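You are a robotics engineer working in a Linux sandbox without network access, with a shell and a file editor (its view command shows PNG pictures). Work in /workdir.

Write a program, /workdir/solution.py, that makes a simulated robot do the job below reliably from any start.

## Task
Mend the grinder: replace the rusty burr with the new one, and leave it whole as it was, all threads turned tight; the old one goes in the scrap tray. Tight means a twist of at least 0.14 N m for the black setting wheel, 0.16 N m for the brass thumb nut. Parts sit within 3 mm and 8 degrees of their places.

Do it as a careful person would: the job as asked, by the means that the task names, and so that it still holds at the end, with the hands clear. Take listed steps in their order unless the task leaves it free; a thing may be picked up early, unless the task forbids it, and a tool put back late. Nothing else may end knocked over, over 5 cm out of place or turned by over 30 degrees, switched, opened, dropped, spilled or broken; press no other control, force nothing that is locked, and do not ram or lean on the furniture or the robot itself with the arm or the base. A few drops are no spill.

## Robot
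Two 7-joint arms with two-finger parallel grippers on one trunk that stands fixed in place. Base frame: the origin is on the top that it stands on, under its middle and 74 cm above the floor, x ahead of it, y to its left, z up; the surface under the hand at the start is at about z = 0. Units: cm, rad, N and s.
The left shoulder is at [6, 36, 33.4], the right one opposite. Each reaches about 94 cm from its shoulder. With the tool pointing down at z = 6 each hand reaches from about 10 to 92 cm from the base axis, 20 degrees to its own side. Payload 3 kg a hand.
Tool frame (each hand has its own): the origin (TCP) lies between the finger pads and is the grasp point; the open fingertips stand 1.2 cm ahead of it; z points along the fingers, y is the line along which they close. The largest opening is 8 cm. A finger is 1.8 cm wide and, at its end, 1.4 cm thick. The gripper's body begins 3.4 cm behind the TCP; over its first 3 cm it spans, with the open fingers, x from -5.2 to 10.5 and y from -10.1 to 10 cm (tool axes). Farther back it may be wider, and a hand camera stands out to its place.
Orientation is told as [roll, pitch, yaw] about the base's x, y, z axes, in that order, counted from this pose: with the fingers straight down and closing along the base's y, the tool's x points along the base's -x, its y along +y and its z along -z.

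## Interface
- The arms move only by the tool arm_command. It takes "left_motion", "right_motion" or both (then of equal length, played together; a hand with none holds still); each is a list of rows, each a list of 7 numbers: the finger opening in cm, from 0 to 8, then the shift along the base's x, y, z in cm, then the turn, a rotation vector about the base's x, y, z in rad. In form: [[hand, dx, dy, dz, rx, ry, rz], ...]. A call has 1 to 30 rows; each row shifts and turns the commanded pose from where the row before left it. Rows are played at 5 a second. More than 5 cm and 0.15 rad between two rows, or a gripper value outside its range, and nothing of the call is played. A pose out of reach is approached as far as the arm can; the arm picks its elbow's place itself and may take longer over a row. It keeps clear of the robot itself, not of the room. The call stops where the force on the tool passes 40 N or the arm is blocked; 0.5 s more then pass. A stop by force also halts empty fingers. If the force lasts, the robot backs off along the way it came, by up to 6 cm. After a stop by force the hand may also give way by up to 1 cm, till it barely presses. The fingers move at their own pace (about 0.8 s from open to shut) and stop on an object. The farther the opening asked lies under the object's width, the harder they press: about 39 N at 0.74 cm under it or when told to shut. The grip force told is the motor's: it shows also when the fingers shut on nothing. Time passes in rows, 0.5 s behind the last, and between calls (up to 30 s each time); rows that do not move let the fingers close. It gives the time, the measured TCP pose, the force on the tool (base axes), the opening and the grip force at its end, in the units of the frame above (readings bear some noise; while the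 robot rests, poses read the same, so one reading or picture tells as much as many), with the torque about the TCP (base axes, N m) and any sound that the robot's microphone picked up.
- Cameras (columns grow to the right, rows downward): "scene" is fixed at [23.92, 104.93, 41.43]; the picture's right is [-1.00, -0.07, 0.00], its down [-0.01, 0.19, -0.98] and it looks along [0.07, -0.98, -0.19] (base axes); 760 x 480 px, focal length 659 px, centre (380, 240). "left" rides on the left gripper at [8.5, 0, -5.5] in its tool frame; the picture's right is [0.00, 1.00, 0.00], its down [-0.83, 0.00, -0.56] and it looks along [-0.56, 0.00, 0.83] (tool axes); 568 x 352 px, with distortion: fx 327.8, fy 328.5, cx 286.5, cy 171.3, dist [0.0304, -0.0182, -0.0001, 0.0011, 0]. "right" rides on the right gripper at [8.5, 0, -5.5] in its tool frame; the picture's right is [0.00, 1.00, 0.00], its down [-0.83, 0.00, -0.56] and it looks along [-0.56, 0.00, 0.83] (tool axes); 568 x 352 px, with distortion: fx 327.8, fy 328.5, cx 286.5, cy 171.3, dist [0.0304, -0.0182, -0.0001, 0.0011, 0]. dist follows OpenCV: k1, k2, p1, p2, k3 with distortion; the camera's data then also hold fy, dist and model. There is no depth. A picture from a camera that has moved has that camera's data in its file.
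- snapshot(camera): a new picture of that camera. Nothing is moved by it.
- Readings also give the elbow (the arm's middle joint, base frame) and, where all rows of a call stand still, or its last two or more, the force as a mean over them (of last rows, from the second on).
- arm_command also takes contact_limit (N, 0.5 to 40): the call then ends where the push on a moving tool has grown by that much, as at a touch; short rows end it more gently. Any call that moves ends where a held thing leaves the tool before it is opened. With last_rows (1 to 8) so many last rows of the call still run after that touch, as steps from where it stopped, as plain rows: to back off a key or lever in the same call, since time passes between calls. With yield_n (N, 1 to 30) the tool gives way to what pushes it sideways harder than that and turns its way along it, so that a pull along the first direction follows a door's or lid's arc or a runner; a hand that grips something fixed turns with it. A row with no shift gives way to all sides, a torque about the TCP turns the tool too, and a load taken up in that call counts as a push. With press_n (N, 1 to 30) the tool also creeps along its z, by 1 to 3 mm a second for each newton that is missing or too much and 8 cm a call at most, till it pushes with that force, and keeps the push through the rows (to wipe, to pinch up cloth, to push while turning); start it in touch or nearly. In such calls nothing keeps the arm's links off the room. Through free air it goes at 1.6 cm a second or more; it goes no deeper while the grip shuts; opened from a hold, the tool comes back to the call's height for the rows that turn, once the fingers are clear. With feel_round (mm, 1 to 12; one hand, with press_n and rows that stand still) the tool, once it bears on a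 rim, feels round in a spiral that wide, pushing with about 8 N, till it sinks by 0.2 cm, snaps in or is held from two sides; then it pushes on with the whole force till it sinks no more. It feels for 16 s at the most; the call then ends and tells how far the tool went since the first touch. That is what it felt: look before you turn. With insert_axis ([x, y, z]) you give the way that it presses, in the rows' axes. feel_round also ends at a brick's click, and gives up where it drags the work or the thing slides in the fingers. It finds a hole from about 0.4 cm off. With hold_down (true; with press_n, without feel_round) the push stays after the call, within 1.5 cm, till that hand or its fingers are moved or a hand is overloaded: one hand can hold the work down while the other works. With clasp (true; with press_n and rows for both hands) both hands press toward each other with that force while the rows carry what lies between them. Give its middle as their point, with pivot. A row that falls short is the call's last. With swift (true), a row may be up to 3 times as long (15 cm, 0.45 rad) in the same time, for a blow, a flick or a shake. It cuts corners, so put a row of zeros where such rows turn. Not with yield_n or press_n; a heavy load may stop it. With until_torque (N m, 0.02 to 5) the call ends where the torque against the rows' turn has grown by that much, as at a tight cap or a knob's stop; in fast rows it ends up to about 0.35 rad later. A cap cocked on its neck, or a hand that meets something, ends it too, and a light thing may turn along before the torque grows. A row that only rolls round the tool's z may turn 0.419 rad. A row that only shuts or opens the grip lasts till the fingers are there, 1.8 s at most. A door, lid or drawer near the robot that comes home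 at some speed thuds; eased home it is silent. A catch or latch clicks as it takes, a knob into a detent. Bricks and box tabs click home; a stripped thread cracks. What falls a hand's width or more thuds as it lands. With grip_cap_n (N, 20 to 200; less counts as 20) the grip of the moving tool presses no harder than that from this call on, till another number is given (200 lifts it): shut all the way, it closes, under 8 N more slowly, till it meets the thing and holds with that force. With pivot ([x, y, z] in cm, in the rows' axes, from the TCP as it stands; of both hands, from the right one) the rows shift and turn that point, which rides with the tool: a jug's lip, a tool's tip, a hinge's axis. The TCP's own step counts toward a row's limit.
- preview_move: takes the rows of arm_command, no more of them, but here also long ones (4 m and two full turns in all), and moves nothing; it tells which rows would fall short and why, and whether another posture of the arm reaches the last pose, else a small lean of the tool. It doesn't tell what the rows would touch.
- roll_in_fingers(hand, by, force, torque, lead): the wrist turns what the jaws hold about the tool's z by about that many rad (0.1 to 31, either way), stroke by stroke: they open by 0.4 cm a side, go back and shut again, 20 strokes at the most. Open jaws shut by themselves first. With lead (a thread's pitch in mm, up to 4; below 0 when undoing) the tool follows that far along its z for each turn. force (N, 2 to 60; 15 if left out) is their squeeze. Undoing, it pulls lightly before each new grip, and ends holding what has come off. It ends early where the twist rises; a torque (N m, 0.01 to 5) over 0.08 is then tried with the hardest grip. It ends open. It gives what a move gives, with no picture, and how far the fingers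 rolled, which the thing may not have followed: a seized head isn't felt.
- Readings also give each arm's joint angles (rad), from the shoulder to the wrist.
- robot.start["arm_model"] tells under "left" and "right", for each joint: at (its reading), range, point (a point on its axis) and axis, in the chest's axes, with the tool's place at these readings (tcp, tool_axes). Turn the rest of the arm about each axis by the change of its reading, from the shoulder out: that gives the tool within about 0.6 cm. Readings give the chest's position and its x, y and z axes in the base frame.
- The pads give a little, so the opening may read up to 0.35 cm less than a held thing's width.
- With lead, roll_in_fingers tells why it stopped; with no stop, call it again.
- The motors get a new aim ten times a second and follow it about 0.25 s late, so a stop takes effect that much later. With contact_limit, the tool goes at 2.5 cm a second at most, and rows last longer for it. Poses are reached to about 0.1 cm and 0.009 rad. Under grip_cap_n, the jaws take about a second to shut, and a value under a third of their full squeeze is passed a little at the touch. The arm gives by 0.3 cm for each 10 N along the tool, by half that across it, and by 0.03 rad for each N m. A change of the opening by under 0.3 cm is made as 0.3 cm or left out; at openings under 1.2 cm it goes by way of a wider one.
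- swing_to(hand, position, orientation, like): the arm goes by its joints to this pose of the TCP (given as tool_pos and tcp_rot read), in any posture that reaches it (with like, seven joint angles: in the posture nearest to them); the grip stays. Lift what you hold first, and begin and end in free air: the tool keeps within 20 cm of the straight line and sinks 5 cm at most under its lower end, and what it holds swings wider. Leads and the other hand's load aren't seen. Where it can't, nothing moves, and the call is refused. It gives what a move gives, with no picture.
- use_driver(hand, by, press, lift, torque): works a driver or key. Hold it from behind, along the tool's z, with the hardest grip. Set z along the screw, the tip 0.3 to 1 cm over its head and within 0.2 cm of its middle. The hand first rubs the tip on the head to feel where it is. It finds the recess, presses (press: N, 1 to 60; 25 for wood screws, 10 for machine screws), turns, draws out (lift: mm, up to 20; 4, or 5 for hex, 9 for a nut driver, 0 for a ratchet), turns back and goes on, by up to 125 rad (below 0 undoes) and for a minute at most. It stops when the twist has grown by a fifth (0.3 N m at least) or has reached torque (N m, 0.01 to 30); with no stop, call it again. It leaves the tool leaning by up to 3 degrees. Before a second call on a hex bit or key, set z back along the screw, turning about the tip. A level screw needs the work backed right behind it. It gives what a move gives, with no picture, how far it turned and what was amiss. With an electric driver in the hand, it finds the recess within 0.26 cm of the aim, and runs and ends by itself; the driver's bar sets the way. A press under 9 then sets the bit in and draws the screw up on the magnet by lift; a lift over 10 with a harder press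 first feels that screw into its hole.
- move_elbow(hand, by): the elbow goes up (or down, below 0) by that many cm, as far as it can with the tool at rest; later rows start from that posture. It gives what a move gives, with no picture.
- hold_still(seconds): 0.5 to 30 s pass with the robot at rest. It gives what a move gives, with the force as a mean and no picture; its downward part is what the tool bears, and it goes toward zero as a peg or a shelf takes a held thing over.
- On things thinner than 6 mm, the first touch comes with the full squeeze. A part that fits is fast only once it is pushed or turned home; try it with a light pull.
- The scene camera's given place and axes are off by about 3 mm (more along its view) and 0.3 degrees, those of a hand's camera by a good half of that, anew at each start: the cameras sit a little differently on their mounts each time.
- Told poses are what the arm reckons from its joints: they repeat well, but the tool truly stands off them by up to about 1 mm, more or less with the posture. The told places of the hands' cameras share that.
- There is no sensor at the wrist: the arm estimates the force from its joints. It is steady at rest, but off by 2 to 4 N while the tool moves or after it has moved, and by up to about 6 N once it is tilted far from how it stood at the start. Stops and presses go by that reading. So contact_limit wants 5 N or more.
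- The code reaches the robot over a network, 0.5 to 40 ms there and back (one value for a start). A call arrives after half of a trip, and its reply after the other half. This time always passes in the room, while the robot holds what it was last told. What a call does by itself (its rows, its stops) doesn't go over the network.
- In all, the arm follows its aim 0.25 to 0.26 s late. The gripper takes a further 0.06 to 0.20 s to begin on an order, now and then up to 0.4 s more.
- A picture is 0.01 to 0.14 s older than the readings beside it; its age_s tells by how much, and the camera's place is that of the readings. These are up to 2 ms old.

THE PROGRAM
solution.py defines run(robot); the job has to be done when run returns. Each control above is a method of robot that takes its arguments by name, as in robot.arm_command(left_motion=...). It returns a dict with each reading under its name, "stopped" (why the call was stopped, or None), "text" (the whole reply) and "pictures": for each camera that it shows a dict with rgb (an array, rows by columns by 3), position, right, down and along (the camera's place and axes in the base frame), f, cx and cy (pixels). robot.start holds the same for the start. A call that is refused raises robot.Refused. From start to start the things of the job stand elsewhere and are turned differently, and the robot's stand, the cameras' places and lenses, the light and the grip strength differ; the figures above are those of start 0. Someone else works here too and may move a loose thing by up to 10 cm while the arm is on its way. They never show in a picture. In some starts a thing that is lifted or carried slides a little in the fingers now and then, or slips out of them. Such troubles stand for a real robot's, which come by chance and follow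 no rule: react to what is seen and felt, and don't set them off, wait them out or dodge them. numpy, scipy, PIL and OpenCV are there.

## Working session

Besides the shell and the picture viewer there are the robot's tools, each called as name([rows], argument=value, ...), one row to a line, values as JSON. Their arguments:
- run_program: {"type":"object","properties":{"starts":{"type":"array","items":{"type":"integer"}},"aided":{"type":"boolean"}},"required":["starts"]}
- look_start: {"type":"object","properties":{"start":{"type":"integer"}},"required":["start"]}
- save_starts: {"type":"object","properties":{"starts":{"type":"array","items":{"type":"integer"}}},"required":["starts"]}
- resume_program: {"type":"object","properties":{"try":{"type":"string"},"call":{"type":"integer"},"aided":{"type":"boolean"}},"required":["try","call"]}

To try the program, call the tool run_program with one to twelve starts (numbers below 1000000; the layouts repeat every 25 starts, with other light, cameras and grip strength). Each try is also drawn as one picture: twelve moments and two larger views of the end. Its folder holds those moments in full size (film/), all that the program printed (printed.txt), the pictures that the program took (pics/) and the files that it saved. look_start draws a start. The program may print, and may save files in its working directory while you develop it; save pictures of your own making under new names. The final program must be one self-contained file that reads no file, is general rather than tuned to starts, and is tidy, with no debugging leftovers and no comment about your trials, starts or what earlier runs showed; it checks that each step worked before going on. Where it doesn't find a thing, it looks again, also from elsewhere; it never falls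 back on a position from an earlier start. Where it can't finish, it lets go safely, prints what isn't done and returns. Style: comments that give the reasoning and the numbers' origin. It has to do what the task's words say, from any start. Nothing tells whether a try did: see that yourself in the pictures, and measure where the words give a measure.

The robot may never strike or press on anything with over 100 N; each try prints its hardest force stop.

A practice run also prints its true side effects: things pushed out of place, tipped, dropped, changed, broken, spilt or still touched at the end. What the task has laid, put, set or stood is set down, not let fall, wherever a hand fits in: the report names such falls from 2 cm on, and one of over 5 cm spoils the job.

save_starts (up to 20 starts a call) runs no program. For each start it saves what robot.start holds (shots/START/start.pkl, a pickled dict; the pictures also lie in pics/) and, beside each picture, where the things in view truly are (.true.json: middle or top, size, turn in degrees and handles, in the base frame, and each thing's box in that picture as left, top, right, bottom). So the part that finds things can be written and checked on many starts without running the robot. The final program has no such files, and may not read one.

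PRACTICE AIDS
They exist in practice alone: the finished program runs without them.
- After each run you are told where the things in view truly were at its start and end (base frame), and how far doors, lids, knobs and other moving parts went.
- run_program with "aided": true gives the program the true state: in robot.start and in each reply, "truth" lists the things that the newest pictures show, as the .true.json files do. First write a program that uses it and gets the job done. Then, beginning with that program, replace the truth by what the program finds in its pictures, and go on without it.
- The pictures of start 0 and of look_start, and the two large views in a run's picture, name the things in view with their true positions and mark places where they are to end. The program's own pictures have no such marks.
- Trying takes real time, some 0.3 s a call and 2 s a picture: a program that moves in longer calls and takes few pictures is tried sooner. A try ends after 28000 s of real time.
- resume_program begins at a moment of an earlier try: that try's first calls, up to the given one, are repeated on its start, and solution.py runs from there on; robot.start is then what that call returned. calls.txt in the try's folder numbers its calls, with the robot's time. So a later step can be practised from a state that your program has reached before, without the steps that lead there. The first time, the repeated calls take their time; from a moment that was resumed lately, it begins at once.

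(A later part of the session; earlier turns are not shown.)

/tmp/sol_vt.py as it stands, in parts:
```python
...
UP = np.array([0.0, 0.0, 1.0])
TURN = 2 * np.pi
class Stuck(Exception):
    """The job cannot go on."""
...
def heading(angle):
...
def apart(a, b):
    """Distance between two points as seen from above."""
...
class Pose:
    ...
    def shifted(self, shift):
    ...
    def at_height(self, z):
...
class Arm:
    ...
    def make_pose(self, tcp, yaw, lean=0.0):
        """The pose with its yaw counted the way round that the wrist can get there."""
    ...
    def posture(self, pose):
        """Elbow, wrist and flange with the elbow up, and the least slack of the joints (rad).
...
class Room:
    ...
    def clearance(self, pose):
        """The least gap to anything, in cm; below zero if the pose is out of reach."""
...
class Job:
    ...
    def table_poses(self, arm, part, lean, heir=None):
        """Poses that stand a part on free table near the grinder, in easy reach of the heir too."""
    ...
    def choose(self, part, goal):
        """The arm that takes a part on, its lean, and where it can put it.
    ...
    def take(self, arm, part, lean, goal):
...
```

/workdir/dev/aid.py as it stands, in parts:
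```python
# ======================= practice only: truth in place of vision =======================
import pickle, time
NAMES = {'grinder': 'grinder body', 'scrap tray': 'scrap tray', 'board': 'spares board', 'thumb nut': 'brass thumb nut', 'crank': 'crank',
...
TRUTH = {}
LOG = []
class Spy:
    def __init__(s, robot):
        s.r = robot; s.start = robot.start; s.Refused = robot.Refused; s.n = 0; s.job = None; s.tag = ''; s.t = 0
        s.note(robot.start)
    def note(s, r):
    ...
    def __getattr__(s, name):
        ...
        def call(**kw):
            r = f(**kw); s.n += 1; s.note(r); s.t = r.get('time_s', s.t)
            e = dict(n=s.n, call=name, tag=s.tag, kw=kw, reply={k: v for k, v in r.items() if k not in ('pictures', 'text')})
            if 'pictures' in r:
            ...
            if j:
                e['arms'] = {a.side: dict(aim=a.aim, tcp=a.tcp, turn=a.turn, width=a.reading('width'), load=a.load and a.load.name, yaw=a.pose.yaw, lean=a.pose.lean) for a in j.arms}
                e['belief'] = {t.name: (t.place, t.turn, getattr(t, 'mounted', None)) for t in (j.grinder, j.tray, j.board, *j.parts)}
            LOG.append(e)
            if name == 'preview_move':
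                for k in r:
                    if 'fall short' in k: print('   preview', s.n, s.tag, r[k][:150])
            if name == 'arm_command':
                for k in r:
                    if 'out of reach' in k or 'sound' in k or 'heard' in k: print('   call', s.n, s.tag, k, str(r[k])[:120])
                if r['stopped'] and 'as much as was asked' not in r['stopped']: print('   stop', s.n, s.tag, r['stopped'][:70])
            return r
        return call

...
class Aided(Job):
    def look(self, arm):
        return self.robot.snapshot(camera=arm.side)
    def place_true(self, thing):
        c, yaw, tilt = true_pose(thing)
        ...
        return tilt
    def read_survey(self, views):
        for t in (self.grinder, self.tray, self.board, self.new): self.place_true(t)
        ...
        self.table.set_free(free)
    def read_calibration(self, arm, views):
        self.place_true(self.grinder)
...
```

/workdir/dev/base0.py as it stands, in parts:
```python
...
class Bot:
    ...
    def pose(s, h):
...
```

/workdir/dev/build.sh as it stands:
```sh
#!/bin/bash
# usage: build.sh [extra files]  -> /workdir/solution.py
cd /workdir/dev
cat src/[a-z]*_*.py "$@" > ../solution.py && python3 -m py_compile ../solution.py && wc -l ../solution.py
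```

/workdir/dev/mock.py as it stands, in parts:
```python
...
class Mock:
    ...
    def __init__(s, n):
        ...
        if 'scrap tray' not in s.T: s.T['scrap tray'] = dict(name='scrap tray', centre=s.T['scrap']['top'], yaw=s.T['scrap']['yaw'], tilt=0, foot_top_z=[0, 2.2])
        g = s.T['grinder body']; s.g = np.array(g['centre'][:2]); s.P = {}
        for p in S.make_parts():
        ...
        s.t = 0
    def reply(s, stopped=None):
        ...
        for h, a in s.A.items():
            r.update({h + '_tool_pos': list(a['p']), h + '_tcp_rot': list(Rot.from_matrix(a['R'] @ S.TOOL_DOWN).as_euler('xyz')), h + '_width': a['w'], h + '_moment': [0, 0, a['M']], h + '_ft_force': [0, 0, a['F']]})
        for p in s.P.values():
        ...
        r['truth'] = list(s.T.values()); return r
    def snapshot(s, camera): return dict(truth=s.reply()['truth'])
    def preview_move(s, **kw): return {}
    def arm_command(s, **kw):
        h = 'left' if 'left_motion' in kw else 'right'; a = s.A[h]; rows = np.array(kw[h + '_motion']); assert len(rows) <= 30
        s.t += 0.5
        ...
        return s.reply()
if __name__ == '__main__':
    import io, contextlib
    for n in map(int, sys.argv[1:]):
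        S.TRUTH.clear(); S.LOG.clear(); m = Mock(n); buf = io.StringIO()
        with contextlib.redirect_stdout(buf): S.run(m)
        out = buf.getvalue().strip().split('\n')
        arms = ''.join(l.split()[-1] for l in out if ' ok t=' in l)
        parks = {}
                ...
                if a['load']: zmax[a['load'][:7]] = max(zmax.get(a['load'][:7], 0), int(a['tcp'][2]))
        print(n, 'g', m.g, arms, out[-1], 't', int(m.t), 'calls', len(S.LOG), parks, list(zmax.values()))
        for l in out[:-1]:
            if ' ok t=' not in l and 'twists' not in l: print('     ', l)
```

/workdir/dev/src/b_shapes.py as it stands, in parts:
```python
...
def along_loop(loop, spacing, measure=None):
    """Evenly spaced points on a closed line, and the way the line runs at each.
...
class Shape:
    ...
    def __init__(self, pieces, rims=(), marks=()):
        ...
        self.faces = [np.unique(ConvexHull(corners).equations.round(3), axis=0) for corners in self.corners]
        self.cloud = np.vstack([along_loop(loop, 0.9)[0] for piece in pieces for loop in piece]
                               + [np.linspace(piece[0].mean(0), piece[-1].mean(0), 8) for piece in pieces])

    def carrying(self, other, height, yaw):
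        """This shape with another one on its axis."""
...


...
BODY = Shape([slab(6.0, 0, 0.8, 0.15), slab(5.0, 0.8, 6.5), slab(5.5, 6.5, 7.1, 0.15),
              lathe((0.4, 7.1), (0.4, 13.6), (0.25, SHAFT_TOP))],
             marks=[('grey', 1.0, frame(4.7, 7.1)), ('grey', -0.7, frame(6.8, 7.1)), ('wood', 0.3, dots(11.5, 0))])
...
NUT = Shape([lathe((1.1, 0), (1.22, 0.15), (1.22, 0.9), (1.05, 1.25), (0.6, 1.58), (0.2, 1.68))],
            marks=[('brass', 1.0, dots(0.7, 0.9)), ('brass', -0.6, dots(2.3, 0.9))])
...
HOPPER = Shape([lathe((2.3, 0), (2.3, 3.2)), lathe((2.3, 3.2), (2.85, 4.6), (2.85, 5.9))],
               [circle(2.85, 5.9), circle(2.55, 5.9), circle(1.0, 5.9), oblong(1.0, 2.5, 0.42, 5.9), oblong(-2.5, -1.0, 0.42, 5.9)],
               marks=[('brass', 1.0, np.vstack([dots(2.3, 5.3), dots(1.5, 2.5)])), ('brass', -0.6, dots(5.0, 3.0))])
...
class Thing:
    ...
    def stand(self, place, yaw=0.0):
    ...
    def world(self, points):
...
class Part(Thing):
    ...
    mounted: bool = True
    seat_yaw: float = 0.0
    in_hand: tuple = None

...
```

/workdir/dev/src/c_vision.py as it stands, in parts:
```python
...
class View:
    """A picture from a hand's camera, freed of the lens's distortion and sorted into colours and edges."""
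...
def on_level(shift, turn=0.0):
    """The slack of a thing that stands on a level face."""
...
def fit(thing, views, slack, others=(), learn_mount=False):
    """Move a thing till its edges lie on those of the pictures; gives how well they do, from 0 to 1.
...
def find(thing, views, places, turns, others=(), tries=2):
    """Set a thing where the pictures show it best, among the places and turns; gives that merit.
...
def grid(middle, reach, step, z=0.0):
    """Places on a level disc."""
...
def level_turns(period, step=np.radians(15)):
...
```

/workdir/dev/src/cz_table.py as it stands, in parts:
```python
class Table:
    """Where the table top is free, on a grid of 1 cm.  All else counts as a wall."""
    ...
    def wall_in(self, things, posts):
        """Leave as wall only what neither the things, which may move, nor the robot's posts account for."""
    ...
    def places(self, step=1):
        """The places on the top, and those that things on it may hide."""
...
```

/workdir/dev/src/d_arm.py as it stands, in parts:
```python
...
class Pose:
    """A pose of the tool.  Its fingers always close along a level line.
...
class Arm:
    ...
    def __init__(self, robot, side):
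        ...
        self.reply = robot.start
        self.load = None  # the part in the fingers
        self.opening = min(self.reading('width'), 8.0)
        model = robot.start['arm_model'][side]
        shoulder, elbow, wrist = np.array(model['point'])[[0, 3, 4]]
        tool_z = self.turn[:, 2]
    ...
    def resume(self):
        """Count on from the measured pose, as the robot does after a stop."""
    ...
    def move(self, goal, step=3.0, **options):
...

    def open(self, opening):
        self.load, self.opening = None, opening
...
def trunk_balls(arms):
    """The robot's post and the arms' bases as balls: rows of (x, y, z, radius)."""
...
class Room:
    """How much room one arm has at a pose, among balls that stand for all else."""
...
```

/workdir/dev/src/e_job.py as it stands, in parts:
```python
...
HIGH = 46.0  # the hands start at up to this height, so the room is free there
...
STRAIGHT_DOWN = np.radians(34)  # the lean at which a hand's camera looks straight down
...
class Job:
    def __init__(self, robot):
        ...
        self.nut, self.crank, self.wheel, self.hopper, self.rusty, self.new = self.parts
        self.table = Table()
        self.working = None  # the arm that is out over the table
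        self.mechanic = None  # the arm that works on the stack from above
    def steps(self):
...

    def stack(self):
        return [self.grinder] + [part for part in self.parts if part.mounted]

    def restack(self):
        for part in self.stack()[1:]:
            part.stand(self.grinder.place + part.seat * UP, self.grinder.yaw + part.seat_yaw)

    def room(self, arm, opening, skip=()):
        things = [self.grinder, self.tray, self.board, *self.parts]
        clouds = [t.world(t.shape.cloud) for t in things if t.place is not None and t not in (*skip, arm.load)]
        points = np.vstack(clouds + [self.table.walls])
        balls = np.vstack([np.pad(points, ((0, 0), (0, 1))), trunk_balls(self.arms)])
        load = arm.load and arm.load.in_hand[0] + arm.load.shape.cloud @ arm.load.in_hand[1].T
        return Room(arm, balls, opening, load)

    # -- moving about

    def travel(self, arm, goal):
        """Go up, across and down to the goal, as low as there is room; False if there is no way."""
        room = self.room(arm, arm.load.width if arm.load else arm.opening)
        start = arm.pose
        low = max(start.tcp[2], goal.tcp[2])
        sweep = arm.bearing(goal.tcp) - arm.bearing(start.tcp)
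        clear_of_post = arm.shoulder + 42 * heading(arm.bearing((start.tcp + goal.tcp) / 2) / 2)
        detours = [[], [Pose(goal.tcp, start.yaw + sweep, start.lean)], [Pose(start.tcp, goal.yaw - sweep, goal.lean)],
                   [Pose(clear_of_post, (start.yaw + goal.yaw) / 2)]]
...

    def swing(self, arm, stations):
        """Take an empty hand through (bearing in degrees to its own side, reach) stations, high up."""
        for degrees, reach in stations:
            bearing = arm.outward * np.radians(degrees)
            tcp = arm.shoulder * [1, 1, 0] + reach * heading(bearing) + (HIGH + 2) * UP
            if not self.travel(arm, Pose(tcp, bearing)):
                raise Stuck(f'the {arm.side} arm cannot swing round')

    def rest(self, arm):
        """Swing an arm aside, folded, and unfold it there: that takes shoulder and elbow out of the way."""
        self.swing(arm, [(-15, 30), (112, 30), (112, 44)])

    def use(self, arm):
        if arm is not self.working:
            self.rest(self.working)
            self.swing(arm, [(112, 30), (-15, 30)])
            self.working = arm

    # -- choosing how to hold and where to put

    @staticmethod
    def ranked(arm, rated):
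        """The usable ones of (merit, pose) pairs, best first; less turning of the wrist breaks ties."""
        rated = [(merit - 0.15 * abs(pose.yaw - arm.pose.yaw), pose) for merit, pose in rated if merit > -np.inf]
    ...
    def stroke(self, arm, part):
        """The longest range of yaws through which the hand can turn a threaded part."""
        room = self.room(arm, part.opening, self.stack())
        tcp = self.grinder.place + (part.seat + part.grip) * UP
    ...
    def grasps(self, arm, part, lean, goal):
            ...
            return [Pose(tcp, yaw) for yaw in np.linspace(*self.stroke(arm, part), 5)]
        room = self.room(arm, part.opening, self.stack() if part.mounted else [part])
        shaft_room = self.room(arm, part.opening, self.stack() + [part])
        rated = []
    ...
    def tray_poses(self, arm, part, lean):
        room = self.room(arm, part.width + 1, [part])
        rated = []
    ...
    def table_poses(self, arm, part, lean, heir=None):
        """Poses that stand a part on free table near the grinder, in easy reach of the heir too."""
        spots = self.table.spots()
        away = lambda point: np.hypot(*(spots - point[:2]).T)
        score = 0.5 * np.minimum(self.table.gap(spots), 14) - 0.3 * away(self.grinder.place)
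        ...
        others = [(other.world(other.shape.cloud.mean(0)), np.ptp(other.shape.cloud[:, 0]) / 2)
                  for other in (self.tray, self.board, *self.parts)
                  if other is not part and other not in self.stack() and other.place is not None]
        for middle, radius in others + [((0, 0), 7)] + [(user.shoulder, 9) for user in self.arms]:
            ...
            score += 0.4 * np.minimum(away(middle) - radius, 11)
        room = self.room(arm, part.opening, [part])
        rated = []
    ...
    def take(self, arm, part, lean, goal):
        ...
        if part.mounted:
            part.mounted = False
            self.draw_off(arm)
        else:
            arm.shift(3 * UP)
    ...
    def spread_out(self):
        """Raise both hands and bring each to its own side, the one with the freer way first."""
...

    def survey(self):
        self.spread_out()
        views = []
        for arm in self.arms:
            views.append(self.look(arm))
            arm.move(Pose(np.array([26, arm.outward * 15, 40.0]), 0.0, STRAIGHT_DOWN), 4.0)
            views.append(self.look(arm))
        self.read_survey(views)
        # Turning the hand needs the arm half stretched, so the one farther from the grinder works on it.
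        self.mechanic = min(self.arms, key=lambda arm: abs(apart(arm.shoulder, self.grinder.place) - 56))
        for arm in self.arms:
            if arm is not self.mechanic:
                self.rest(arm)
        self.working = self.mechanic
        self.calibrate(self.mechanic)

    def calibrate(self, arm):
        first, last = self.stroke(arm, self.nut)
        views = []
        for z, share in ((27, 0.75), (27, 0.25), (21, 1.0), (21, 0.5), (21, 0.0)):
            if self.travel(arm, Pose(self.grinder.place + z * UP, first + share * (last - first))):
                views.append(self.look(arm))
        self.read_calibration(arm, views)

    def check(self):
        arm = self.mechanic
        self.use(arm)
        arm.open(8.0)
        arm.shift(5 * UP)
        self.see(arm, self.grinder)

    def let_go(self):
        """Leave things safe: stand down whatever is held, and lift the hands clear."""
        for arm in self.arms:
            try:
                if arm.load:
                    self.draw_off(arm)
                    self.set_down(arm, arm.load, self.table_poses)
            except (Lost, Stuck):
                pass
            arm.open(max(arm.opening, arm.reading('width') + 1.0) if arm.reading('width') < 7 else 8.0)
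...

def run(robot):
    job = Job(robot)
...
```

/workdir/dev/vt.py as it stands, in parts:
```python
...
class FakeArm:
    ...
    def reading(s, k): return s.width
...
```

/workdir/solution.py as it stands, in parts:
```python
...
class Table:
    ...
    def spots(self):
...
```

View /workdir/v/m1.png

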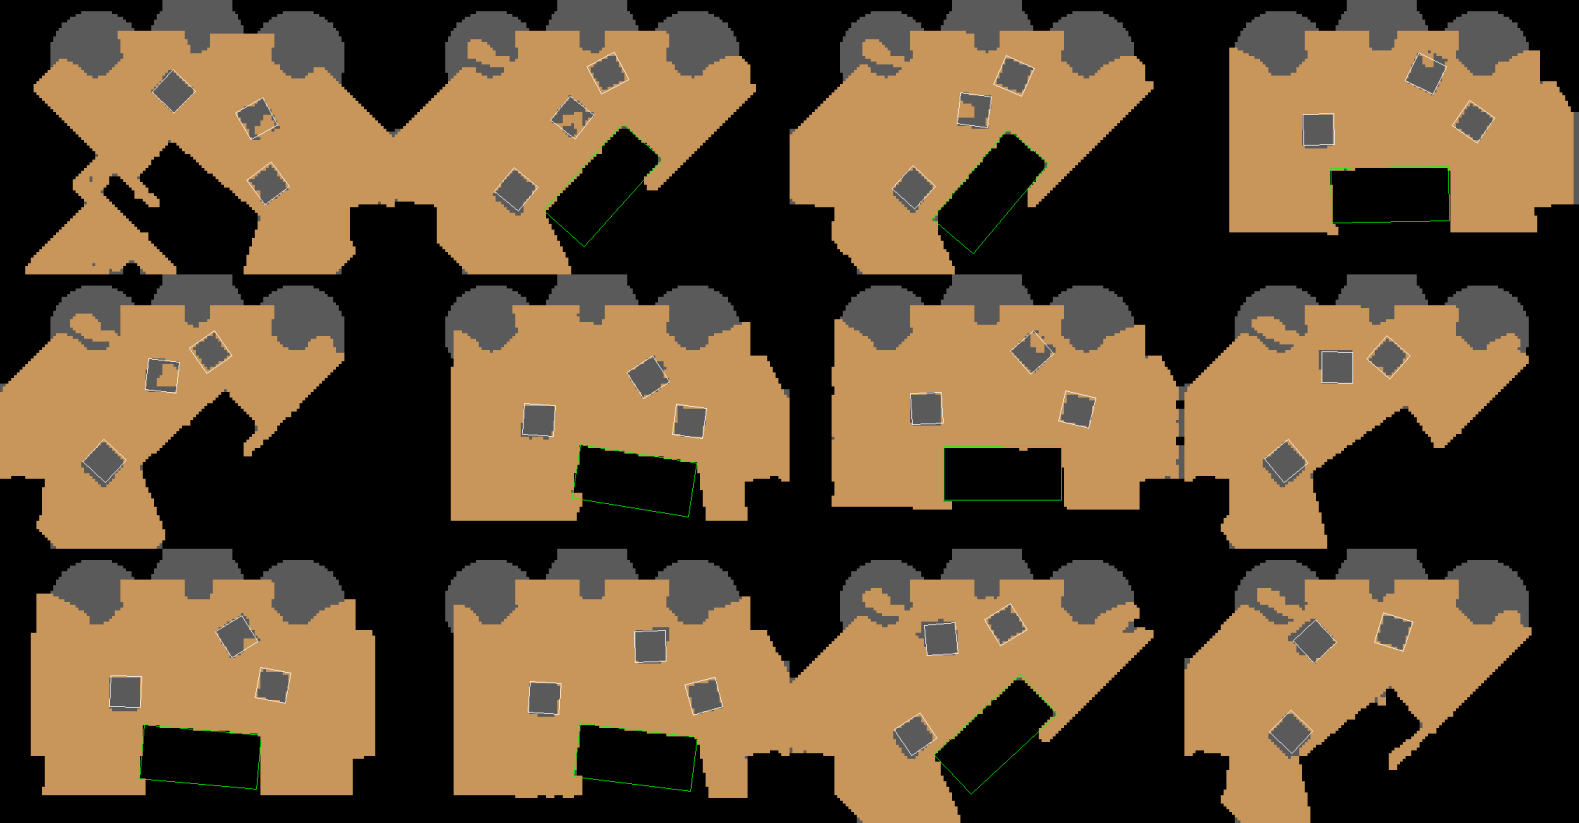

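```bash
cd /workdir
python3 - <<'E'
f='/workdir/dev/src/d_arm.py'; s=open(f).read()
s=s.replace('''        self.load = None  # the part in the fingers
''','''        self.load = None  # the part in the fingers
        self.mount = np.zeros(6)  # shift and turn by which the camera sits off its told place
        self.cast = None  # the camera's colour cast
''')
s=s.replace('''    def open(self, opening):''','''    def square_up(self):
        """Keep the upright tool where it is, and turn the shoulder to face it."""
        like = self.reading('joint angles')
        like = [-self.outward * self.bearing(self.tcp), -0.2, 0.0, like[3], 0.0, like[5] - 0.2, 0.0]
        self.reply = self.robot.swing_to(hand=self.side, position=self.reading('tool_pos'),
                                         orientation=self.reading('tcp_rot'), like=like)
        self.resume()

    def look(self):
        return View(self.robot.snapshot(camera=self.side)['pictures'][self.side], self)

    def open(self, opening):''')
open(f,'w').write(s)

f='/workdir/dev/src/e_job.py'; s=open(f).read()
def rep(a,b,n=1):
    global s
    assert s.count(a)>=1,a
    s=s.replace(a,b)
rep("        self.table = Table()\n","        self.table = None\n")
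a=s.index("    def stack(self):"); b=s.index("    # -- moving about")
s=s[:a]+'''    def restack(self):
        """Make the grinder's shape carry the parts that are on it, and give those their places."""
        self.grinder.shape = BODY
        for part in self.parts:
            if part.mounted:
                self.grinder.shape = self.grinder.shape.carrying(part.shape, part.seat, 0.0)
                if self.grinder.place is not None:
                    part.stand(self.grinder.place + part.seat * UP, self.grinder.yaw)

    def things(self, *but):
        """What is known to stand about."""
        loose = [part for part in self.parts if not part.mounted and all(part is not arm.load for arm in self.arms)]
        return [thing for thing in (self.grinder, self.tray, self.board, *loose)
                if thing.place is not None and thing not in but]

    def room(self, arm, opening, *but):
        points = np.vstack([thing.world(thing.shape.cloud) for thing in self.things(*but)] + [self.table.walls])
        balls = np.vstack([np.pad(points, ((0, 0), (0, 1))), trunk_balls(self.arms)])
        load = arm.load and arm.load.in_hand[0] + arm.load.shape.cloud @ arm.load.in_hand[1].T
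        return Room(arm, balls, opening, load)

'''+s[b:]
a=s.index("    def swing(self"); b=s.index("    # -- choosing how")
s=s[:a]+'''    def swing(self, arm, stations):
        """Take an empty hand, high up, through stations given as bearing and reach from its shoulder."""
        for bearing, reach in stations:
            tcp = arm.shoulder * [1, 1, 0] + reach * heading(bearing) + (HIGH + 2) * UP
            if not self.travel(arm, Pose(tcp, bearing)):
                raise Stuck(f'the {arm.side} arm cannot swing round')

    def rest(self, arm):
        """Swing an arm round, folded, and unfold it with its back to the grinder.

        The shoulder is much broader than deep, so that leaves the other hand the most room.
        """
        away = arm.outward * np.clip(np.pi + arm.outward * arm.bearing(self.grinder.place), 1.6, 2.4)
        self.swing(arm, [(-0.25 * arm.outward, 30), (away, 30), (away, 42)])
        arm.square_up()

    def use(self, arm):
        if arm is not self.working:
            self.rest(self.working)
            self.swing(arm, [(arm.bearing(arm.tcp), 30), (-0.25 * arm.outward, 30)])
            self.working = arm

'''+s[b:]
rep("self.room(arm, part.opening, self.stack())","self.room(arm, part.opening, self.grinder)")
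rep("self.room(arm, part.opening, self.stack() if part.mounted else [part])","self.room(arm, part.opening, self.grinder if part.mounted else part)")
rep("self.room(arm, part.opening, self.stack() + [part])","self.room(arm, part.opening, self.grinder, part)")
rep("self.room(arm, part.width + 1, [part])","self.room(arm, part.width + 1, part)")
rep("self.room(arm, part.opening, [part])","self.room(arm, part.opening, part)")
rep(" + part.seat_yaw","")
rep("        spots = self.table.spots()\n        away = lambda point: np.hypot(*(spots - point[:2]).T)","        spots = self.table.places(2)[:, :2]\n        away = lambda point: np.hypot(*(spots - point[:2]).T)")
rep('''                  for other in (self.tray, self.board, *self.parts)
                  if other is not part and other not in self.stack() and other.place is not None]''','''                  for other in self.things(part, self.grinder)]''')
rep('''            part.mounted = False
''','''            part.mounted = False
            self.restack()
''')
a=s.index("    def survey(self):"); b=s.index("    def check(self):")
s=s[:a]+'''    def survey(self):
        self.spread_out()
        views = []
        for arm in self.arms:
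            views.append(arm.look())
            arm.move(Pose(np.array([26, arm.outward * 15, 40.0]), 0.0, STRAIGHT_DOWN), 4.0)
            views.append(arm.look())
        self.read_survey(views)
        # Turning the hand needs the arm half stretched, so the one farther from the grinder works on it.
        self.mechanic = min(self.arms, key=lambda arm: abs(apart(arm.shoulder, self.grinder.place) - 56))
        for arm in self.arms:
            if arm is not self.mechanic:
                self.rest(arm)
        self.working = self.mechanic
        self.calibrate(self.mechanic)

    def read_survey(self, views):
        self.table = Table(views)
        self.restack()
        self.grinder.shape = BODY.carrying(HOPPER, self.hopper.seat, 0.0).carrying(NUT, self.nut.seat, 0.0)
        for thing in (self.grinder, self.tray, self.board):
            find(thing, views, self.table.places(2), level_turns(TURN / 4), self.things(thing))
        self.restack()
        self.find_crank_side(views)
        find(self.new, views, grid(self.board.place, 4.5, 1.0, 0.6), [np.eye(3)], [self.grinder], 25)
        self.table.wall_in(self.things(), [(0, 0)] + [arm.shoulder for arm in self.arms])

    def find_crank_side(self, views):
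        """The body looks alike from four sides; its yaw is to be that of the side with the crank."""
        place, yaws, qualities = self.grinder.place, self.grinder.yaw + np.arange(4) * TURN / 4, []
        for yaw in yaws:
            self.grinder.stand(place, yaw)
            qualities.append(fit(self.grinder, views, on_level(0.2, 0.03)))
        self.grinder.stand(place, yaws[np.argmax(qualities)])
        self.restack()

    def calibrate(self, arm):
        """Look at the grinder from all round: the views agree only with the camera's true mount."""
        first, last = self.stroke(arm, self.nut)
        views = []
        for z, share in ((27, 0.75), (27, 0.25), (21, 1.0), (21, 0.5), (21, 0.0)):
            if self.travel(arm, Pose(self.grinder.place + z * UP, first + share * (last - first))):
                views.append(arm.look())
        self.read_calibration(arm, views)

'''+s[b:]
open(f,'w').write(s)
f='/workdir/dev/src/b_shapes.py'; s=open(f).read()
s=s.replace("    seat_yaw: float = 0.0\n","")
open(f,'w').write(s)

f='/workdir/dev/aid.py'; s=open(f).read()
a=s.index("            if name == 'preview_move':"); b=s.index("            return r\n        return call")
s=s[:a]+'''            if name == 'preview_move':
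                for k in r:
                    if 'fall short' in k: DIAG.append(f'   preview {s.n} {s.tag} {r[k][:130]}')
            if name == 'arm_command':
                for k in r:
                    if 'out of reach' in k or 'sound' in k or 'heard' in k: DIAG.append(f'   call {s.n} {s.tag} {k} {str(r[k])[:120]}')
                if r['stopped'] and 'as much as was asked' not in r['stopped']: DIAG.append(f"   stop {s.n} {s.tag} {r['stopped'][:90]}")
'''+s[b:]
s=s.replace("LOG = []\n","LOG = []\nDIAG = []\nshout = print\ndef print(*a): DIAG.append(' '.join(map(str, a)))\n")
s=s.replace("e = dict(n=s.n, call=name, tag=s.tag, kw=kw,","e = dict(n=s.n, call=name, tag=s.tag, why=[f.name for f in traceback.extract_stack()[-7:-1]], kw=kw,").replace("import pickle, time","import pickle, time, traceback")
s=s.replace("load=a.load and a.load.name,","load=a.load and a.load.name, in_hand=a.load and a.load.in_hand, mount=a.mount.copy(),")
a=s.index("    def look(self, arm):"); b=s.index("    def place_true")
s=s[:a]+s[b:]
a=s.index("    def read_survey(self"); b=s.index("    def read_calibration")
s=s[:a]+s[b:]
s=s.replace("self.look(arm)","arm.look()")
a=s.index("def run(robot):")
s=s[:a]+'''JOB = Aided
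def run(robot):
    spy = Spy(robot); job = JOB(spy); spy.job = job
    t0 = time.process_time()
    try:
        for name, step in job.steps():
            spy.tag = name
            step()
            print(name, 'ok t=%.0f call %d' % (spy.t, spy.n), job.working.side[0])
        end = 'DONE cpu %.0f' % (time.process_time() - t0)
    except (Lost, Stuck, robot.Refused) as trouble:
        end = f'STOPPED {spy.tag}: {trouble}'
        job.let_go()
    except Exception:
        end = 'CRASH ' + traceback.format_exc()[-300:]; print(traceback.format_exc())
    print(end); shout(end)
    pickle.dump(LOG, open('log.pkl', 'wb'))
    open('diag.txt', 'w').write('\\n'.join(DIAG) + '\\n')
'''
open(f,'w').write(s)

f='/workdir/dev/mock.py'; s=open(f).read()
a=s.index("EXTRA ="); b=s.index("        g = s.T['grinder body']")
s=s[:a]+'''sys.path.insert(0, '/workdir/dev'); from data import load
class Mock:
    class Refused(Exception): pass
    def __init__(s, n):
        s.start = pickle.load(open(f'/workdir/shots/{n % 25}/start.pkl', 'rb')); s.T = {}
        s.D = load(sorted(glob.glob(f'/workdir/runs/0[2-9]*_start{n}'))[0]); s.k = 0
        for f in glob.glob(f'/workdir/shots/{n % 25}/pics/*.true.json'):
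            for t in json.load(open(f))['things']: s.T[t['name']] = t
        s.T.update(s.D[-1]['truth'])
        if 'scrap tray' not in s.T: s.T['scrap tray'] = dict(name='scrap tray', centre=s.T['scrap']['top'], yaw=s.T['scrap']['yaw'], tilt=0, foot_top_z=[0, 2.2])
'''+s[b:]
s=s.replace("    def snapshot(s, camera): return dict(truth=s.reply()['truth'])\n","""    def snapshot(s, camera):
        s.k += 1; return dict(truth=s.reply()['truth'], pictures={camera: s.D[s.k - 1]['pic'] if s.k <= 4 else None})
    def swing_to(s, **kw): return s.reply()
""").replace("h + '_width': a['w'],","h + '_width': a['w'], h + '_joint angles': [0] * 7,")
s=s.replace("if __name__ == '__main__':","_View = S.View\nS.View = lambda pic, arm: pic and _View(pic, arm)\nif __name__ == '__main__':")
s=s.replace("S.LOG.clear();","S.LOG.clear(); S.DIAG.clear();").replace("out = buf.getvalue().strip().split('\\n')","out = list(S.DIAG)")
open(f,'w').write(s)
E
dev/build.sh aid.py && (python3 dev/mock.py 25 26 28 30 33 35 > /tmp/o1 2>&1 & python3 dev/mock.py 38 39 42 44 45 49 > /tmp/o2 2>&1; wait; cat /tmp/o1 /tmp/o2 | cut -c1-330)
```

```text
1412 ../solution.py
25 g [27.8 21.3]  CRASH            ~~~~~~~~~~~~~~~~~~~^^^^^^^^^^^^^^^^^^
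  File "/workdir/solution.py", line 1331, in call
    e['cam'] = {c: {k: v for k, v in p.items() if k != 'rgb'} for c, p in r['pictures'].items()}
                                     ^^^^^^^
AttributeError: 'NoneType' object has no attribute 'items'
 t 26 calls 22 {} []
      Traceback (most recent call last):
  File "/workdir/solution.py", line 1402, in run
    step()
    ~~~~^^
  File "/workdir/solution.py", line 1244, in survey
    self.calibrate(self.mechanic)
    ~~~~~~~~~~~~~~^^^^^^^^^^^^^^^
  File "/workdir/solution.py", line 1272, in calibrate
    views.append(arm.look())
                 ~~~~~~~~^^
  File "/workdir/solution.py", line 678, in look
    return View(self.robot.snapshot(camera=self.side)['pictures'][self.side], self)
                ~~~~~~~~~~~~~~~~~~~^^^^^^^^^^^^^^^^^^
  File "/workdir/solution.py", line 1331, in call
    e['cam'] = {c: {k: v for k, v in p.items() if k != 'rgb'} for c, p in r['pictures'].items()}
                                     ^^^^^^^
AttributeError: 'NoneType' object has no attribute 'items'

26 g [27.5 -7.2]  CRASH            ~~~~~~~~~~~~~~~~~~~^^^^^^^^^^^^^^^^^^
  File "/workdir/solution.py", line 1331, in call
    e['cam'] = {c: {k: v for k, v in p.items() if k != 'rgb'} for c, p in r['pictures'].items()}
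                                     ^^^^^^^
AttributeError: 'NoneType' object has no attribute 'items'
 t 21 calls 22 {} []
      Traceback (most recent call last):
  File "/workdir/solution.py", line 1402, in run
    step()
    ~~~~^^
  File "/workdir/solution.py", line 1244, in survey
    self.calibrate(self.mechanic)
    ~~~~~~~~~~~~~~^^^^^^^^^^^^^^^
  File "/workdir/solution.py", line 1272, in calibrate
    views.append(arm.look())
                 ~~~~~~~~^^
  File "/workdir/solution.py", line 678, in look
    return View(self.robot.snapshot(camera=self.side)['pictures'][self.side], self)
                ~~~~~~~~~~~~~~~~~~~^^^^^^^^^^^^^^^^^^
  File "/workdir/solution.py", line 1331, in call
    e['cam'] = {c: {k: v for k, v in p.items() if k != 'rgb'} for c, p in r['pictures'].items()}
                                     ^^^^^^^
AttributeError: 'NoneType' object has no attribute 'items'

28 g [25.  -4.4]  CRASH            ~~~~~~~~~~~~~~~~~~~^^^^^^^^^^^^^^^^^^
  File "/workdir/solution.py", line 1331, in call
    e['cam'] = {c: {k: v for k, v in p.items() if k != 'rgb'} for c, p in r['pictures'].items()}
                                     ^^^^^^^
AttributeError: 'NoneType' object has no attribute 'items'
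 t 21 calls 22 {} []
      Traceback (most recent call last):
  File "/workdir/solution.py", line 1402, in run
    step()
    ~~~~^^
  File "/workdir/solution.py", line 1244, in survey
    self.calibrate(self.mechanic)
    ~~~~~~~~~~~~~~^^^^^^^^^^^^^^^
  File "/workdir/solution.py", line 1272, in calibrate
    views.append(arm.look())
                 ~~~~~~~~^^
  File "/workdir/solution.py", line 678, in look
    return View(self.robot.snapshot(camera=self.side)['pictures'][self.side], self)
                ~~~~~~~~~~~~~~~~~~~^^^^^^^^^^^^^^^^^^
  File "/workdir/solution.py", line 1331, in call
    e['cam'] = {c: {k: v for k, v in p.items() if k != 'rgb'} for c, p in r['pictures'].items()}
                                     ^^^^^^^
AttributeError: 'NoneType' object has no attribute 'items'

30 g [11.9 15.6]  CRASH            ~~~~~~~~~~~~~~~~~~~^^^^^^^^^^^^^^^^^^
  File "/workdir/solution.py", line 1331, in call
    e['cam'] = {c: {k: v for k, v in p.items() if k != 'rgb'} for c, p in r['pictures'].items()}
                                     ^^^^^^^
AttributeError: 'NoneType' object has no attribute 'items'
 t 23 calls 21 {} []
      Traceback (most recent call last):
  File "/workdir/solution.py", line 1402, in run
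    step()
    ~~~~^^
  File "/workdir/solution.py", line 1244, in survey
    self.calibrate(self.mechanic)
    ~~~~~~~~~~~~~~^^^^^^^^^^^^^^^
  File "/workdir/solution.py", line 1272, in calibrate
    views.append(arm.look())
                 ~~~~~~~~^^
  File "/workdir/solution.py", line 678, in look
    return View(self.robot.snapshot(camera=self.side)['pictures'][self.side], self)
                ~~~~~~~~~~~~~~~~~~~^^^^^^^^^^^^^^^^^^
  File "/workdir/solution.py", line 1331, in call
    e['cam'] = {c: {k: v for k, v in p.items() if k != 'rgb'} for c, p in r['pictures'].items()}
                                     ^^^^^^^
AttributeError: 'NoneType' object has no attribute 'items'

33 g [ 21.8 -12.5]  CRASH            ~~~~~~~~~~~~~~~~~~~^^^^^^^^^^^^^^^^^^
  File "/workdir/solution.py", line 1331, in call
    e['cam'] = {c: {k: v for k, v in p.items() if k != 'rgb'} for c, p in r['pictures'].items()}
                                     ^^^^^^^
AttributeError: 'NoneType' object has no attribute 'items'
 t 21 calls 22 {} []
      Traceback (most recent call last):
  File "/workdir/solution.py", line 1402, in run
    step()
    ~~~~^^
  File "/workdir/solution.py", line 1244, in survey
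    self.calibrate(self.mechanic)
    ~~~~~~~~~~~~~~^^^^^^^^^^^^^^^
  File "/workdir/solution.py", line 1272, in calibrate
    views.append(arm.look())
                 ~~~~~~~~^^
  File "/workdir/solution.py", line 678, in look
    return View(self.robot.snapshot(camera=self.side)['pictures'][self.side], self)
                ~~~~~~~~~~~~~~~~~~~^^^^^^^^^^^^^^^^^^
  File "/workdir/solution.py", line 1331, in call
    e['cam'] = {c: {k: v for k, v in p.items() if k != 'rgb'} for c, p in r['pictures'].items()}
                                     ^^^^^^^
AttributeError: 'NoneType' object has no attribute 'items'

35 g [22.4 20.1]  CRASH            ~~~~~~~~~~~~~~~~~~~^^^^^^^^^^^^^^^^^^
  File "/workdir/solution.py", line 1331, in call
    e['cam'] = {c: {k: v for k, v in p.items() if k != 'rgb'} for c, p in r['pictures'].items()}
                                     ^^^^^^^
AttributeError: 'NoneType' object has no attribute 'items'
 t 23 calls 21 {} []
      Traceback (most recent call last):
  File "/workdir/solution.py", line 1402, in run
    step()
    ~~~~^^
  File "/workdir/solution.py", line 1244, in survey
    self.calibrate(self.mechanic)
    ~~~~~~~~~~~~~~^^^^^^^^^^^^^^^
  File "/workdir/solution.py", line 1272, in calibrate
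    views.append(arm.look())
                 ~~~~~~~~^^
  File "/workdir/solution.py", line 678, in look
    return View(self.robot.snapshot(camera=self.side)['pictures'][self.side], self)
                ~~~~~~~~~~~~~~~~~~~^^^^^^^^^^^^^^^^^^
  File "/workdir/solution.py", line 1331, in call
    e['cam'] = {c: {k: v for k, v in p.items() if k != 'rgb'} for c, p in r['pictures'].items()}
                                     ^^^^^^^
AttributeError: 'NoneType' object has no attribute 'items'

38 g [13.2 16.3]  CRASH            ~~~~~~~~~~~~~~~~~~~^^^^^^^^^^^^^^^^^^
  File "/workdir/solution.py", line 1331, in call
    e['cam'] = {c: {k: v for k, v in p.items() if k != 'rgb'} for c, p in r['pictures'].items()}
                                     ^^^^^^^
AttributeError: 'NoneType' object has no attribute 'items'
 t 23 calls 21 {} []
      Traceback (most recent call last):
  File "/workdir/solution.py", line 1402, in run
    step()
    ~~~~^^
  File "/workdir/solution.py", line 1244, in survey
    self.calibrate(self.mechanic)
    ~~~~~~~~~~~~~~^^^^^^^^^^^^^^^
  File "/workdir/solution.py", line 1272, in calibrate
    views.append(arm.look())
                 ~~~~~~~~^^
  File "/workdir/solution.py", line 678, in look
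    return View(self.robot.snapshot(camera=self.side)['pictures'][self.side], self)
                ~~~~~~~~~~~~~~~~~~~^^^^^^^^^^^^^^^^^^
  File "/workdir/solution.py", line 1331, in call
    e['cam'] = {c: {k: v for k, v in p.items() if k != 'rgb'} for c, p in r['pictures'].items()}
                                     ^^^^^^^
AttributeError: 'NoneType' object has no attribute 'items'

39 g [ 18.8 -15.8]  CRASH            ~~~~~~~~~~~~~~~~~~~^^^^^^^^^^^^^^^^^^
  File "/workdir/solution.py", line 1331, in call
    e['cam'] = {c: {k: v for k, v in p.items() if k != 'rgb'} for c, p in r['pictures'].items()}
                                     ^^^^^^^
AttributeError: 'NoneType' object has no attribute 'items'
 t 22 calls 22 {} []
      Traceback (most recent call last):
  File "/workdir/solution.py", line 1402, in run
    step()
    ~~~~^^
  File "/workdir/solution.py", line 1244, in survey
    self.calibrate(self.mechanic)
    ~~~~~~~~~~~~~~^^^^^^^^^^^^^^^
  File "/workdir/solution.py", line 1272, in calibrate
    views.append(arm.look())
                 ~~~~~~~~^^
  File "/workdir/solution.py", line 678, in look
    return View(self.robot.snapshot(camera=self.side)['pictures'][self.side], self)
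                ~~~~~~~~~~~~~~~~~~~^^^^^^^^^^^^^^^^^^
  File "/workdir/solution.py", line 1331, in call
    e['cam'] = {c: {k: v for k, v in p.items() if k != 'rgb'} for c, p in r['pictures'].items()}
                                     ^^^^^^^
AttributeError: 'NoneType' object has no attribute 'items'

42 g [17.1 14. ]  CRASH            ~~~~~~~~~~~~~~~~~~~^^^^^^^^^^^^^^^^^^
  File "/workdir/solution.py", line 1331, in call
    e['cam'] = {c: {k: v for k, v in p.items() if k != 'rgb'} for c, p in r['pictures'].items()}
                                     ^^^^^^^
AttributeError: 'NoneType' object has no attribute 'items'
 t 22 calls 21 {} []
      Traceback (most recent call last):
  File "/workdir/solution.py", line 1402, in run
    step()
    ~~~~^^
  File "/workdir/solution.py", line 1244, in survey
    self.calibrate(self.mechanic)
    ~~~~~~~~~~~~~~^^^^^^^^^^^^^^^
  File "/workdir/solution.py", line 1272, in calibrate
    views.append(arm.look())
                 ~~~~~~~~^^
  File "/workdir/solution.py", line 678, in look
    return View(self.robot.snapshot(camera=self.side)['pictures'][self.side], self)
                ~~~~~~~~~~~~~~~~~~~^^^^^^^^^^^^^^^^^^
  File "/workdir/solution.py", line 1331, in call
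    e['cam'] = {c: {k: v for k, v in p.items() if k != 'rgb'} for c, p in r['pictures'].items()}
                                     ^^^^^^^
AttributeError: 'NoneType' object has no attribute 'items'

44 g [20.4 20.7]  CRASH            ~~~~~~~~~~~~~~~~~~~^^^^^^^^^^^^^^^^^^
  File "/workdir/solution.py", line 1331, in call
    e['cam'] = {c: {k: v for k, v in p.items() if k != 'rgb'} for c, p in r['pictures'].items()}
                                     ^^^^^^^
AttributeError: 'NoneType' object has no attribute 'items'
 t 24 calls 21 {} []
      Traceback (most recent call last):
  File "/workdir/solution.py", line 1402, in run
    step()
    ~~~~^^
  File "/workdir/solution.py", line 1244, in survey
    self.calibrate(self.mechanic)
    ~~~~~~~~~~~~~~^^^^^^^^^^^^^^^
  File "/workdir/solution.py", line 1272, in calibrate
    views.append(arm.look())
                 ~~~~~~~~^^
  File "/workdir/solution.py", line 678, in look
    return View(self.robot.snapshot(camera=self.side)['pictures'][self.side], self)
                ~~~~~~~~~~~~~~~~~~~^^^^^^^^^^^^^^^^^^
  File "/workdir/solution.py", line 1331, in call
    e['cam'] = {c: {k: v for k, v in p.items() if k != 'rgb'} for c, p in r['pictures'].items()}
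                                     ^^^^^^^
AttributeError: 'NoneType' object has no attribute 'items'

45 g [ 17.8 -16.2]  CRASH            ~~~~~~~~~~~~~~~~~~~^^^^^^^^^^^^^^^^^^
  File "/workdir/solution.py", line 1331, in call
    e['cam'] = {c: {k: v for k, v in p.items() if k != 'rgb'} for c, p in r['pictures'].items()}
                                     ^^^^^^^
AttributeError: 'NoneType' object has no attribute 'items'
 t 21 calls 22 {} []
      Traceback (most recent call last):
  File "/workdir/solution.py", line 1402, in run
    step()
    ~~~~^^
  File "/workdir/solution.py", line 1244, in survey
    self.calibrate(self.mechanic)
    ~~~~~~~~~~~~~~^^^^^^^^^^^^^^^
  File "/workdir/solution.py", line 1272, in calibrate
    views.append(arm.look())
                 ~~~~~~~~^^
  File "/workdir/solution.py", line 678, in look
    return View(self.robot.snapshot(camera=self.side)['pictures'][self.side], self)
                ~~~~~~~~~~~~~~~~~~~^^^^^^^^^^^^^^^^^^
  File "/workdir/solution.py", line 1331, in call
    e['cam'] = {c: {k: v for k, v in p.items() if k != 'rgb'} for c, p in r['pictures'].items()}
                                     ^^^^^^^
AttributeError: 'NoneType' object has no attribute 'items'

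49 g [ 18.9 -23.8]  CRASH            ~~~~~~~~~~~~~~~~~~~^^^^^^^^^^^^^^^^^^
  File "/workdir/solution.py", line 1331, in call
    e['cam'] = {c: {k: v for k, v in p.items() if k != 'rgb'} for c, p in r['pictures'].items()}
                                     ^^^^^^^
AttributeError: 'NoneType' object has no attribute 'items'
 t 24 calls 22 {} []
      Traceback (most recent call last):
  File "/workdir/solution.py", line 1402, in run
    step()
    ~~~~^^
  File "/workdir/solution.py", line 1244, in survey
    self.calibrate(self.mechanic)
    ~~~~~~~~~~~~~~^^^^^^^^^^^^^^^
  File "/workdir/solution.py", line 1272, in calibrate
    views.append(arm.look())
                 ~~~~~~~~^^
  File "/workdir/solution.py", line 678, in look
    return View(self.robot.snapshot(camera=self.side)['pictures'][self.side], self)
                ~~~~~~~~~~~~~~~~~~~^^^^^^^^^^^^^^^^^^
  File "/workdir/solution.py", line 1331, in call
    e['cam'] = {c: {k: v for k, v in p.items() if k != 'rgb'} for c, p in r['pictures'].items()}
                                     ^^^^^^^
AttributeError: 'NoneType' object has no attribute 'items'
```

```bash
cd /workdir; sed -i "s/if s.k <= 4 else None})/if s.k <= 4 else {}})/; s/^S.View = lambda pic, arm: pic and _View(pic, arm)/S.View = lambda pic, arm: _View(pic, arm) if pic else None/" dev/mock.py
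python3 - <<'E'
f='/workdir/dev/mock.py'; s=open(f).read()
s=s.replace("arms, out[-1], 't'","arms, out[-1].replace('\\n',' ')[-110:], 't'").replace("if ' ok t=' not in l and 'twists' not in l: print('     ', l)","if ' ok t=' not in l and 'twists' not in l and 'Traceback' not in l: print('     ', l[:150])")
open(f,'w').write(s)
E
cat > dev/mocks.sh <<'E'
#!/bin/bash
cd /workdir; a=("$@"); h=$(( (${#a[@]}+1)/2 ))
OMP_NUM_THREADS=1 python3 dev/mock.py "${a[@]:0:$h}" > /tmp/o1 2>&1 & OMP_NUM_THREADS=1 python3 dev/mock.py "${a[@]:$h}" > /tmp/o2 2>&1; wait; cat /tmp/o1 /tmp/o2 | cut -c1-300 | head -40
E
chmod +x dev/mocks.sh; dev/mocks.sh 25 26 28 30 33 35 38 39 42 44 45 49
```

```text
25 g [27.8 21.3] rrrrr STOPPED put the rusty burr in the tray: the right arm finds no way there t 294 calls 209 {'thumb n': [12, 16], 'crank': [36, 6], 'setting': [4, 18], 'hopper': [18, 8], 'rusty b': [26, 0]} [31, 19, 40, 24, 22]
26 g [27.5 -7.2] lllll STOPPED put the rusty burr in the tray: the right arm finds no way there t 296 calls 216 {'thumb n': [24, -24], 'crank': [40, -18], 'setting': [14, -18], 'hopper': [36, -26], 'rusty b': [20, 18]} [19, 19, 19, 24, 43]
28 g [25.  -4.4] lllll STOPPED put the rusty burr in the tray: the right arm finds no way there t 300 calls 217 {'thumb n': [38, -18], 'crank': [26, -22], 'setting': [10, -16], 'hopper': [32, -28], 'rusty b': [24, 20]} [19, 19, 19, 24, 40]
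30 g [11.9 15.6] rr STOPPED take off the crank: the right arm finds no way there t 141 calls 105 {'thumb n': [30, 14]} [19, 19]
33 g [ 21.8 -12.5] lllll STOPPED put the rusty burr in the tray: the right arm finds no way there t 305 calls 234 {'thumb n': [32, -26], 'crank': [26, -30], 'setting': [38, -22], 'hopper': [6, -18], 'rusty b': [38, -40]} [19, 19, 19, 24, 19]
35 g [22.4 20.1] rr STOPPED take off the crank: the right arm finds no way there t 144 calls 106 {'thumb n': [36, 10]} [22, 19]
38 g [13.2 16.3] rr STOPPED take off the crank: the right arm finds no way there t 142 calls 105 {'thumb n': [30, 14]} [19, 19]
39 g [ 18.8 -15.8] lllll STOPPED put the rusty burr in the tray: the right arm finds no way there t 292 calls 217 {'thumb n': [36, -18], 'crank': [30, -28], 'setting': [36, -10], 'hopper': [40, -24], 'rusty b': [20, 14]} [22, 19, 19, 24, 40]
42 g [17.1 14. ] rr STOPPED take off the crank: the right arm finds no way there t 142 calls 105 {'thumb n': [34, 12]} [19, 19]
44 g [20.4 20.7] rr STOPPED take off the crank: the right arm finds no way there t 144 calls 105 {'thumb n': [36, 14]} [19, 19]
45 g [ 17.8 -16.2] lllll STOPPED put the rusty burr in the tray: the left arm finds no way there t 279 calls 204 {'thumb n': [34, -12], 'crank': [34, -24], 'setting': [42, -16], 'hopper': [30, -2], 'rusty b': [24, 6]} [19, 19, 19, 24, 22]
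49 g [ 18.9 -23.8] ll STOPPED take off the crank: no hand can get at the crank t 193 calls 157 {'thumb n': [36, -20]} [19]
```

```bash
cd /workdir; python3 - <<'E'
f='/workdir/dev/src/b_shapes.py'; s=open(f).read()
a=s.index("        self.cloud = np.vstack([along_loop"); b=s.index("    def carrying")
s=s[:a]+'''        layers = [layer for piece in pieces for low, high in zip(piece, piece[1:])
                  for layer in np.linspace(low, high, int(abs(high[0, 2] - low[0, 2]) / 1.5) + 2)]
        points = np.vstack([along_loop(layer, 0.7)[0] for layer in layers])
        self.cloud = points[np.unique(np.round(points / 0.5), axis=0, return_index=True)[1]]

'''+s[b:]
open(f,'w').write(s)
E
dev/build.sh aid.py; cat > dev/dbg.py <<'E'
import sys; sys.path.insert(0,'/workdir/dev')
from mock import *
np.set_printoptions(precision=1,suppress=True,linewidth=200)
def upto(n,name):
    S.TRUTH.clear(); m=Mock(n); spy=S.Spy(m); j=S.Aided(spy); spy.job=j
    for nm,step in j.steps():
        if nm==name: return j
        step()
E
cat > /tmp/t.py <<'E'
import sys; sys.path.insert(0,'/workdir/dev')
from dbg import *
j=upto(30,'take off the crank'); print(len(j.grinder.shape.cloud))
arm,lean,t=j.choose(j.crank,j.table_poses); j.take(arm,j.crank,lean,t)
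P=j.table_poses(arm,j.crank,0); print(len(P),arm.pose, np.degrees(j.crank.yaw))
room=j.room(arm,2.05); print([round(room.clearance(arm.pose.at_height(z)),1) for z in range(19,47,3)])
for p in P[:3]: print(p,[round(room.clearance(p.at_height(z)),1) for z in range(6,47,3)])
j=upto(49,'take off the crank'); arm=j.mechanic; print(arm.side,np.degrees(j.crank.yaw))
room=j.room(arm,4,j.grinder)
for h in j.crank.holds:
    p=arm.make_pose(j.crank.place+1.35*S.UP,j.crank.yaw-h); print(round(h,2),round(p.yaw,2),round(arm.posture(p)[1],2),[round(room.clearance(p.shifted(z*S.UP)),1) for z in (0,4,8)])
E
python3 /tmp/t.py 2>&1 | tail -22 | cut -c1-200
```

```text
1414 ../solution.py
1004
0 Pose(tcp=array([11.9, 15.6, 19.2]), yaw=np.float64(4.258603374866164), lean=np.float64(0.0)) -116.00000000000001
[np.float64(1.0), 4.0, 4.0, 4.0, 4.0, 4.0, 4.0, 4.0, 4.0, 4.0]
left -46.99999999999999
0.0 -0.82 0.54 [np.float64(-0.1), np.float64(-0.1), np.float64(0.4)]
0.14 -0.96 0.54 [np.float64(-0.3), np.float64(-0.3), np.float64(0.2)]
-0.14 -0.68 0.54 [np.float64(-0.3), np.float64(-0.3), np.float64(0.2)]
0.26 -1.08 0.54 [np.float64(-0.6), np.float64(-0.6), np.float64(-0.1)]
-0.26 -0.56 0.54 [np.float64(-0.6), np.float64(-0.6), np.float64(-0.1)]
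2.88 -3.7 0.54 [np.float64(-0.6), np.float64(-0.6), np.float64(-0.1)]
3.4 -4.22 0.54 [np.float64(-0.6), np.float64(-0.6), np.float64(-0.1)]
3.0 -3.82 0.54 [np.float64(-0.3), np.float64(-0.3), np.float64(0.2)]
3.28 -4.1 0.54 [np.float64(-0.3), np.float64(-0.3), np.float64(0.2)]
3.14 -3.96 0.54 [np.float64(-0.1), np.float64(-0.1), np.float64(0.4)]
```

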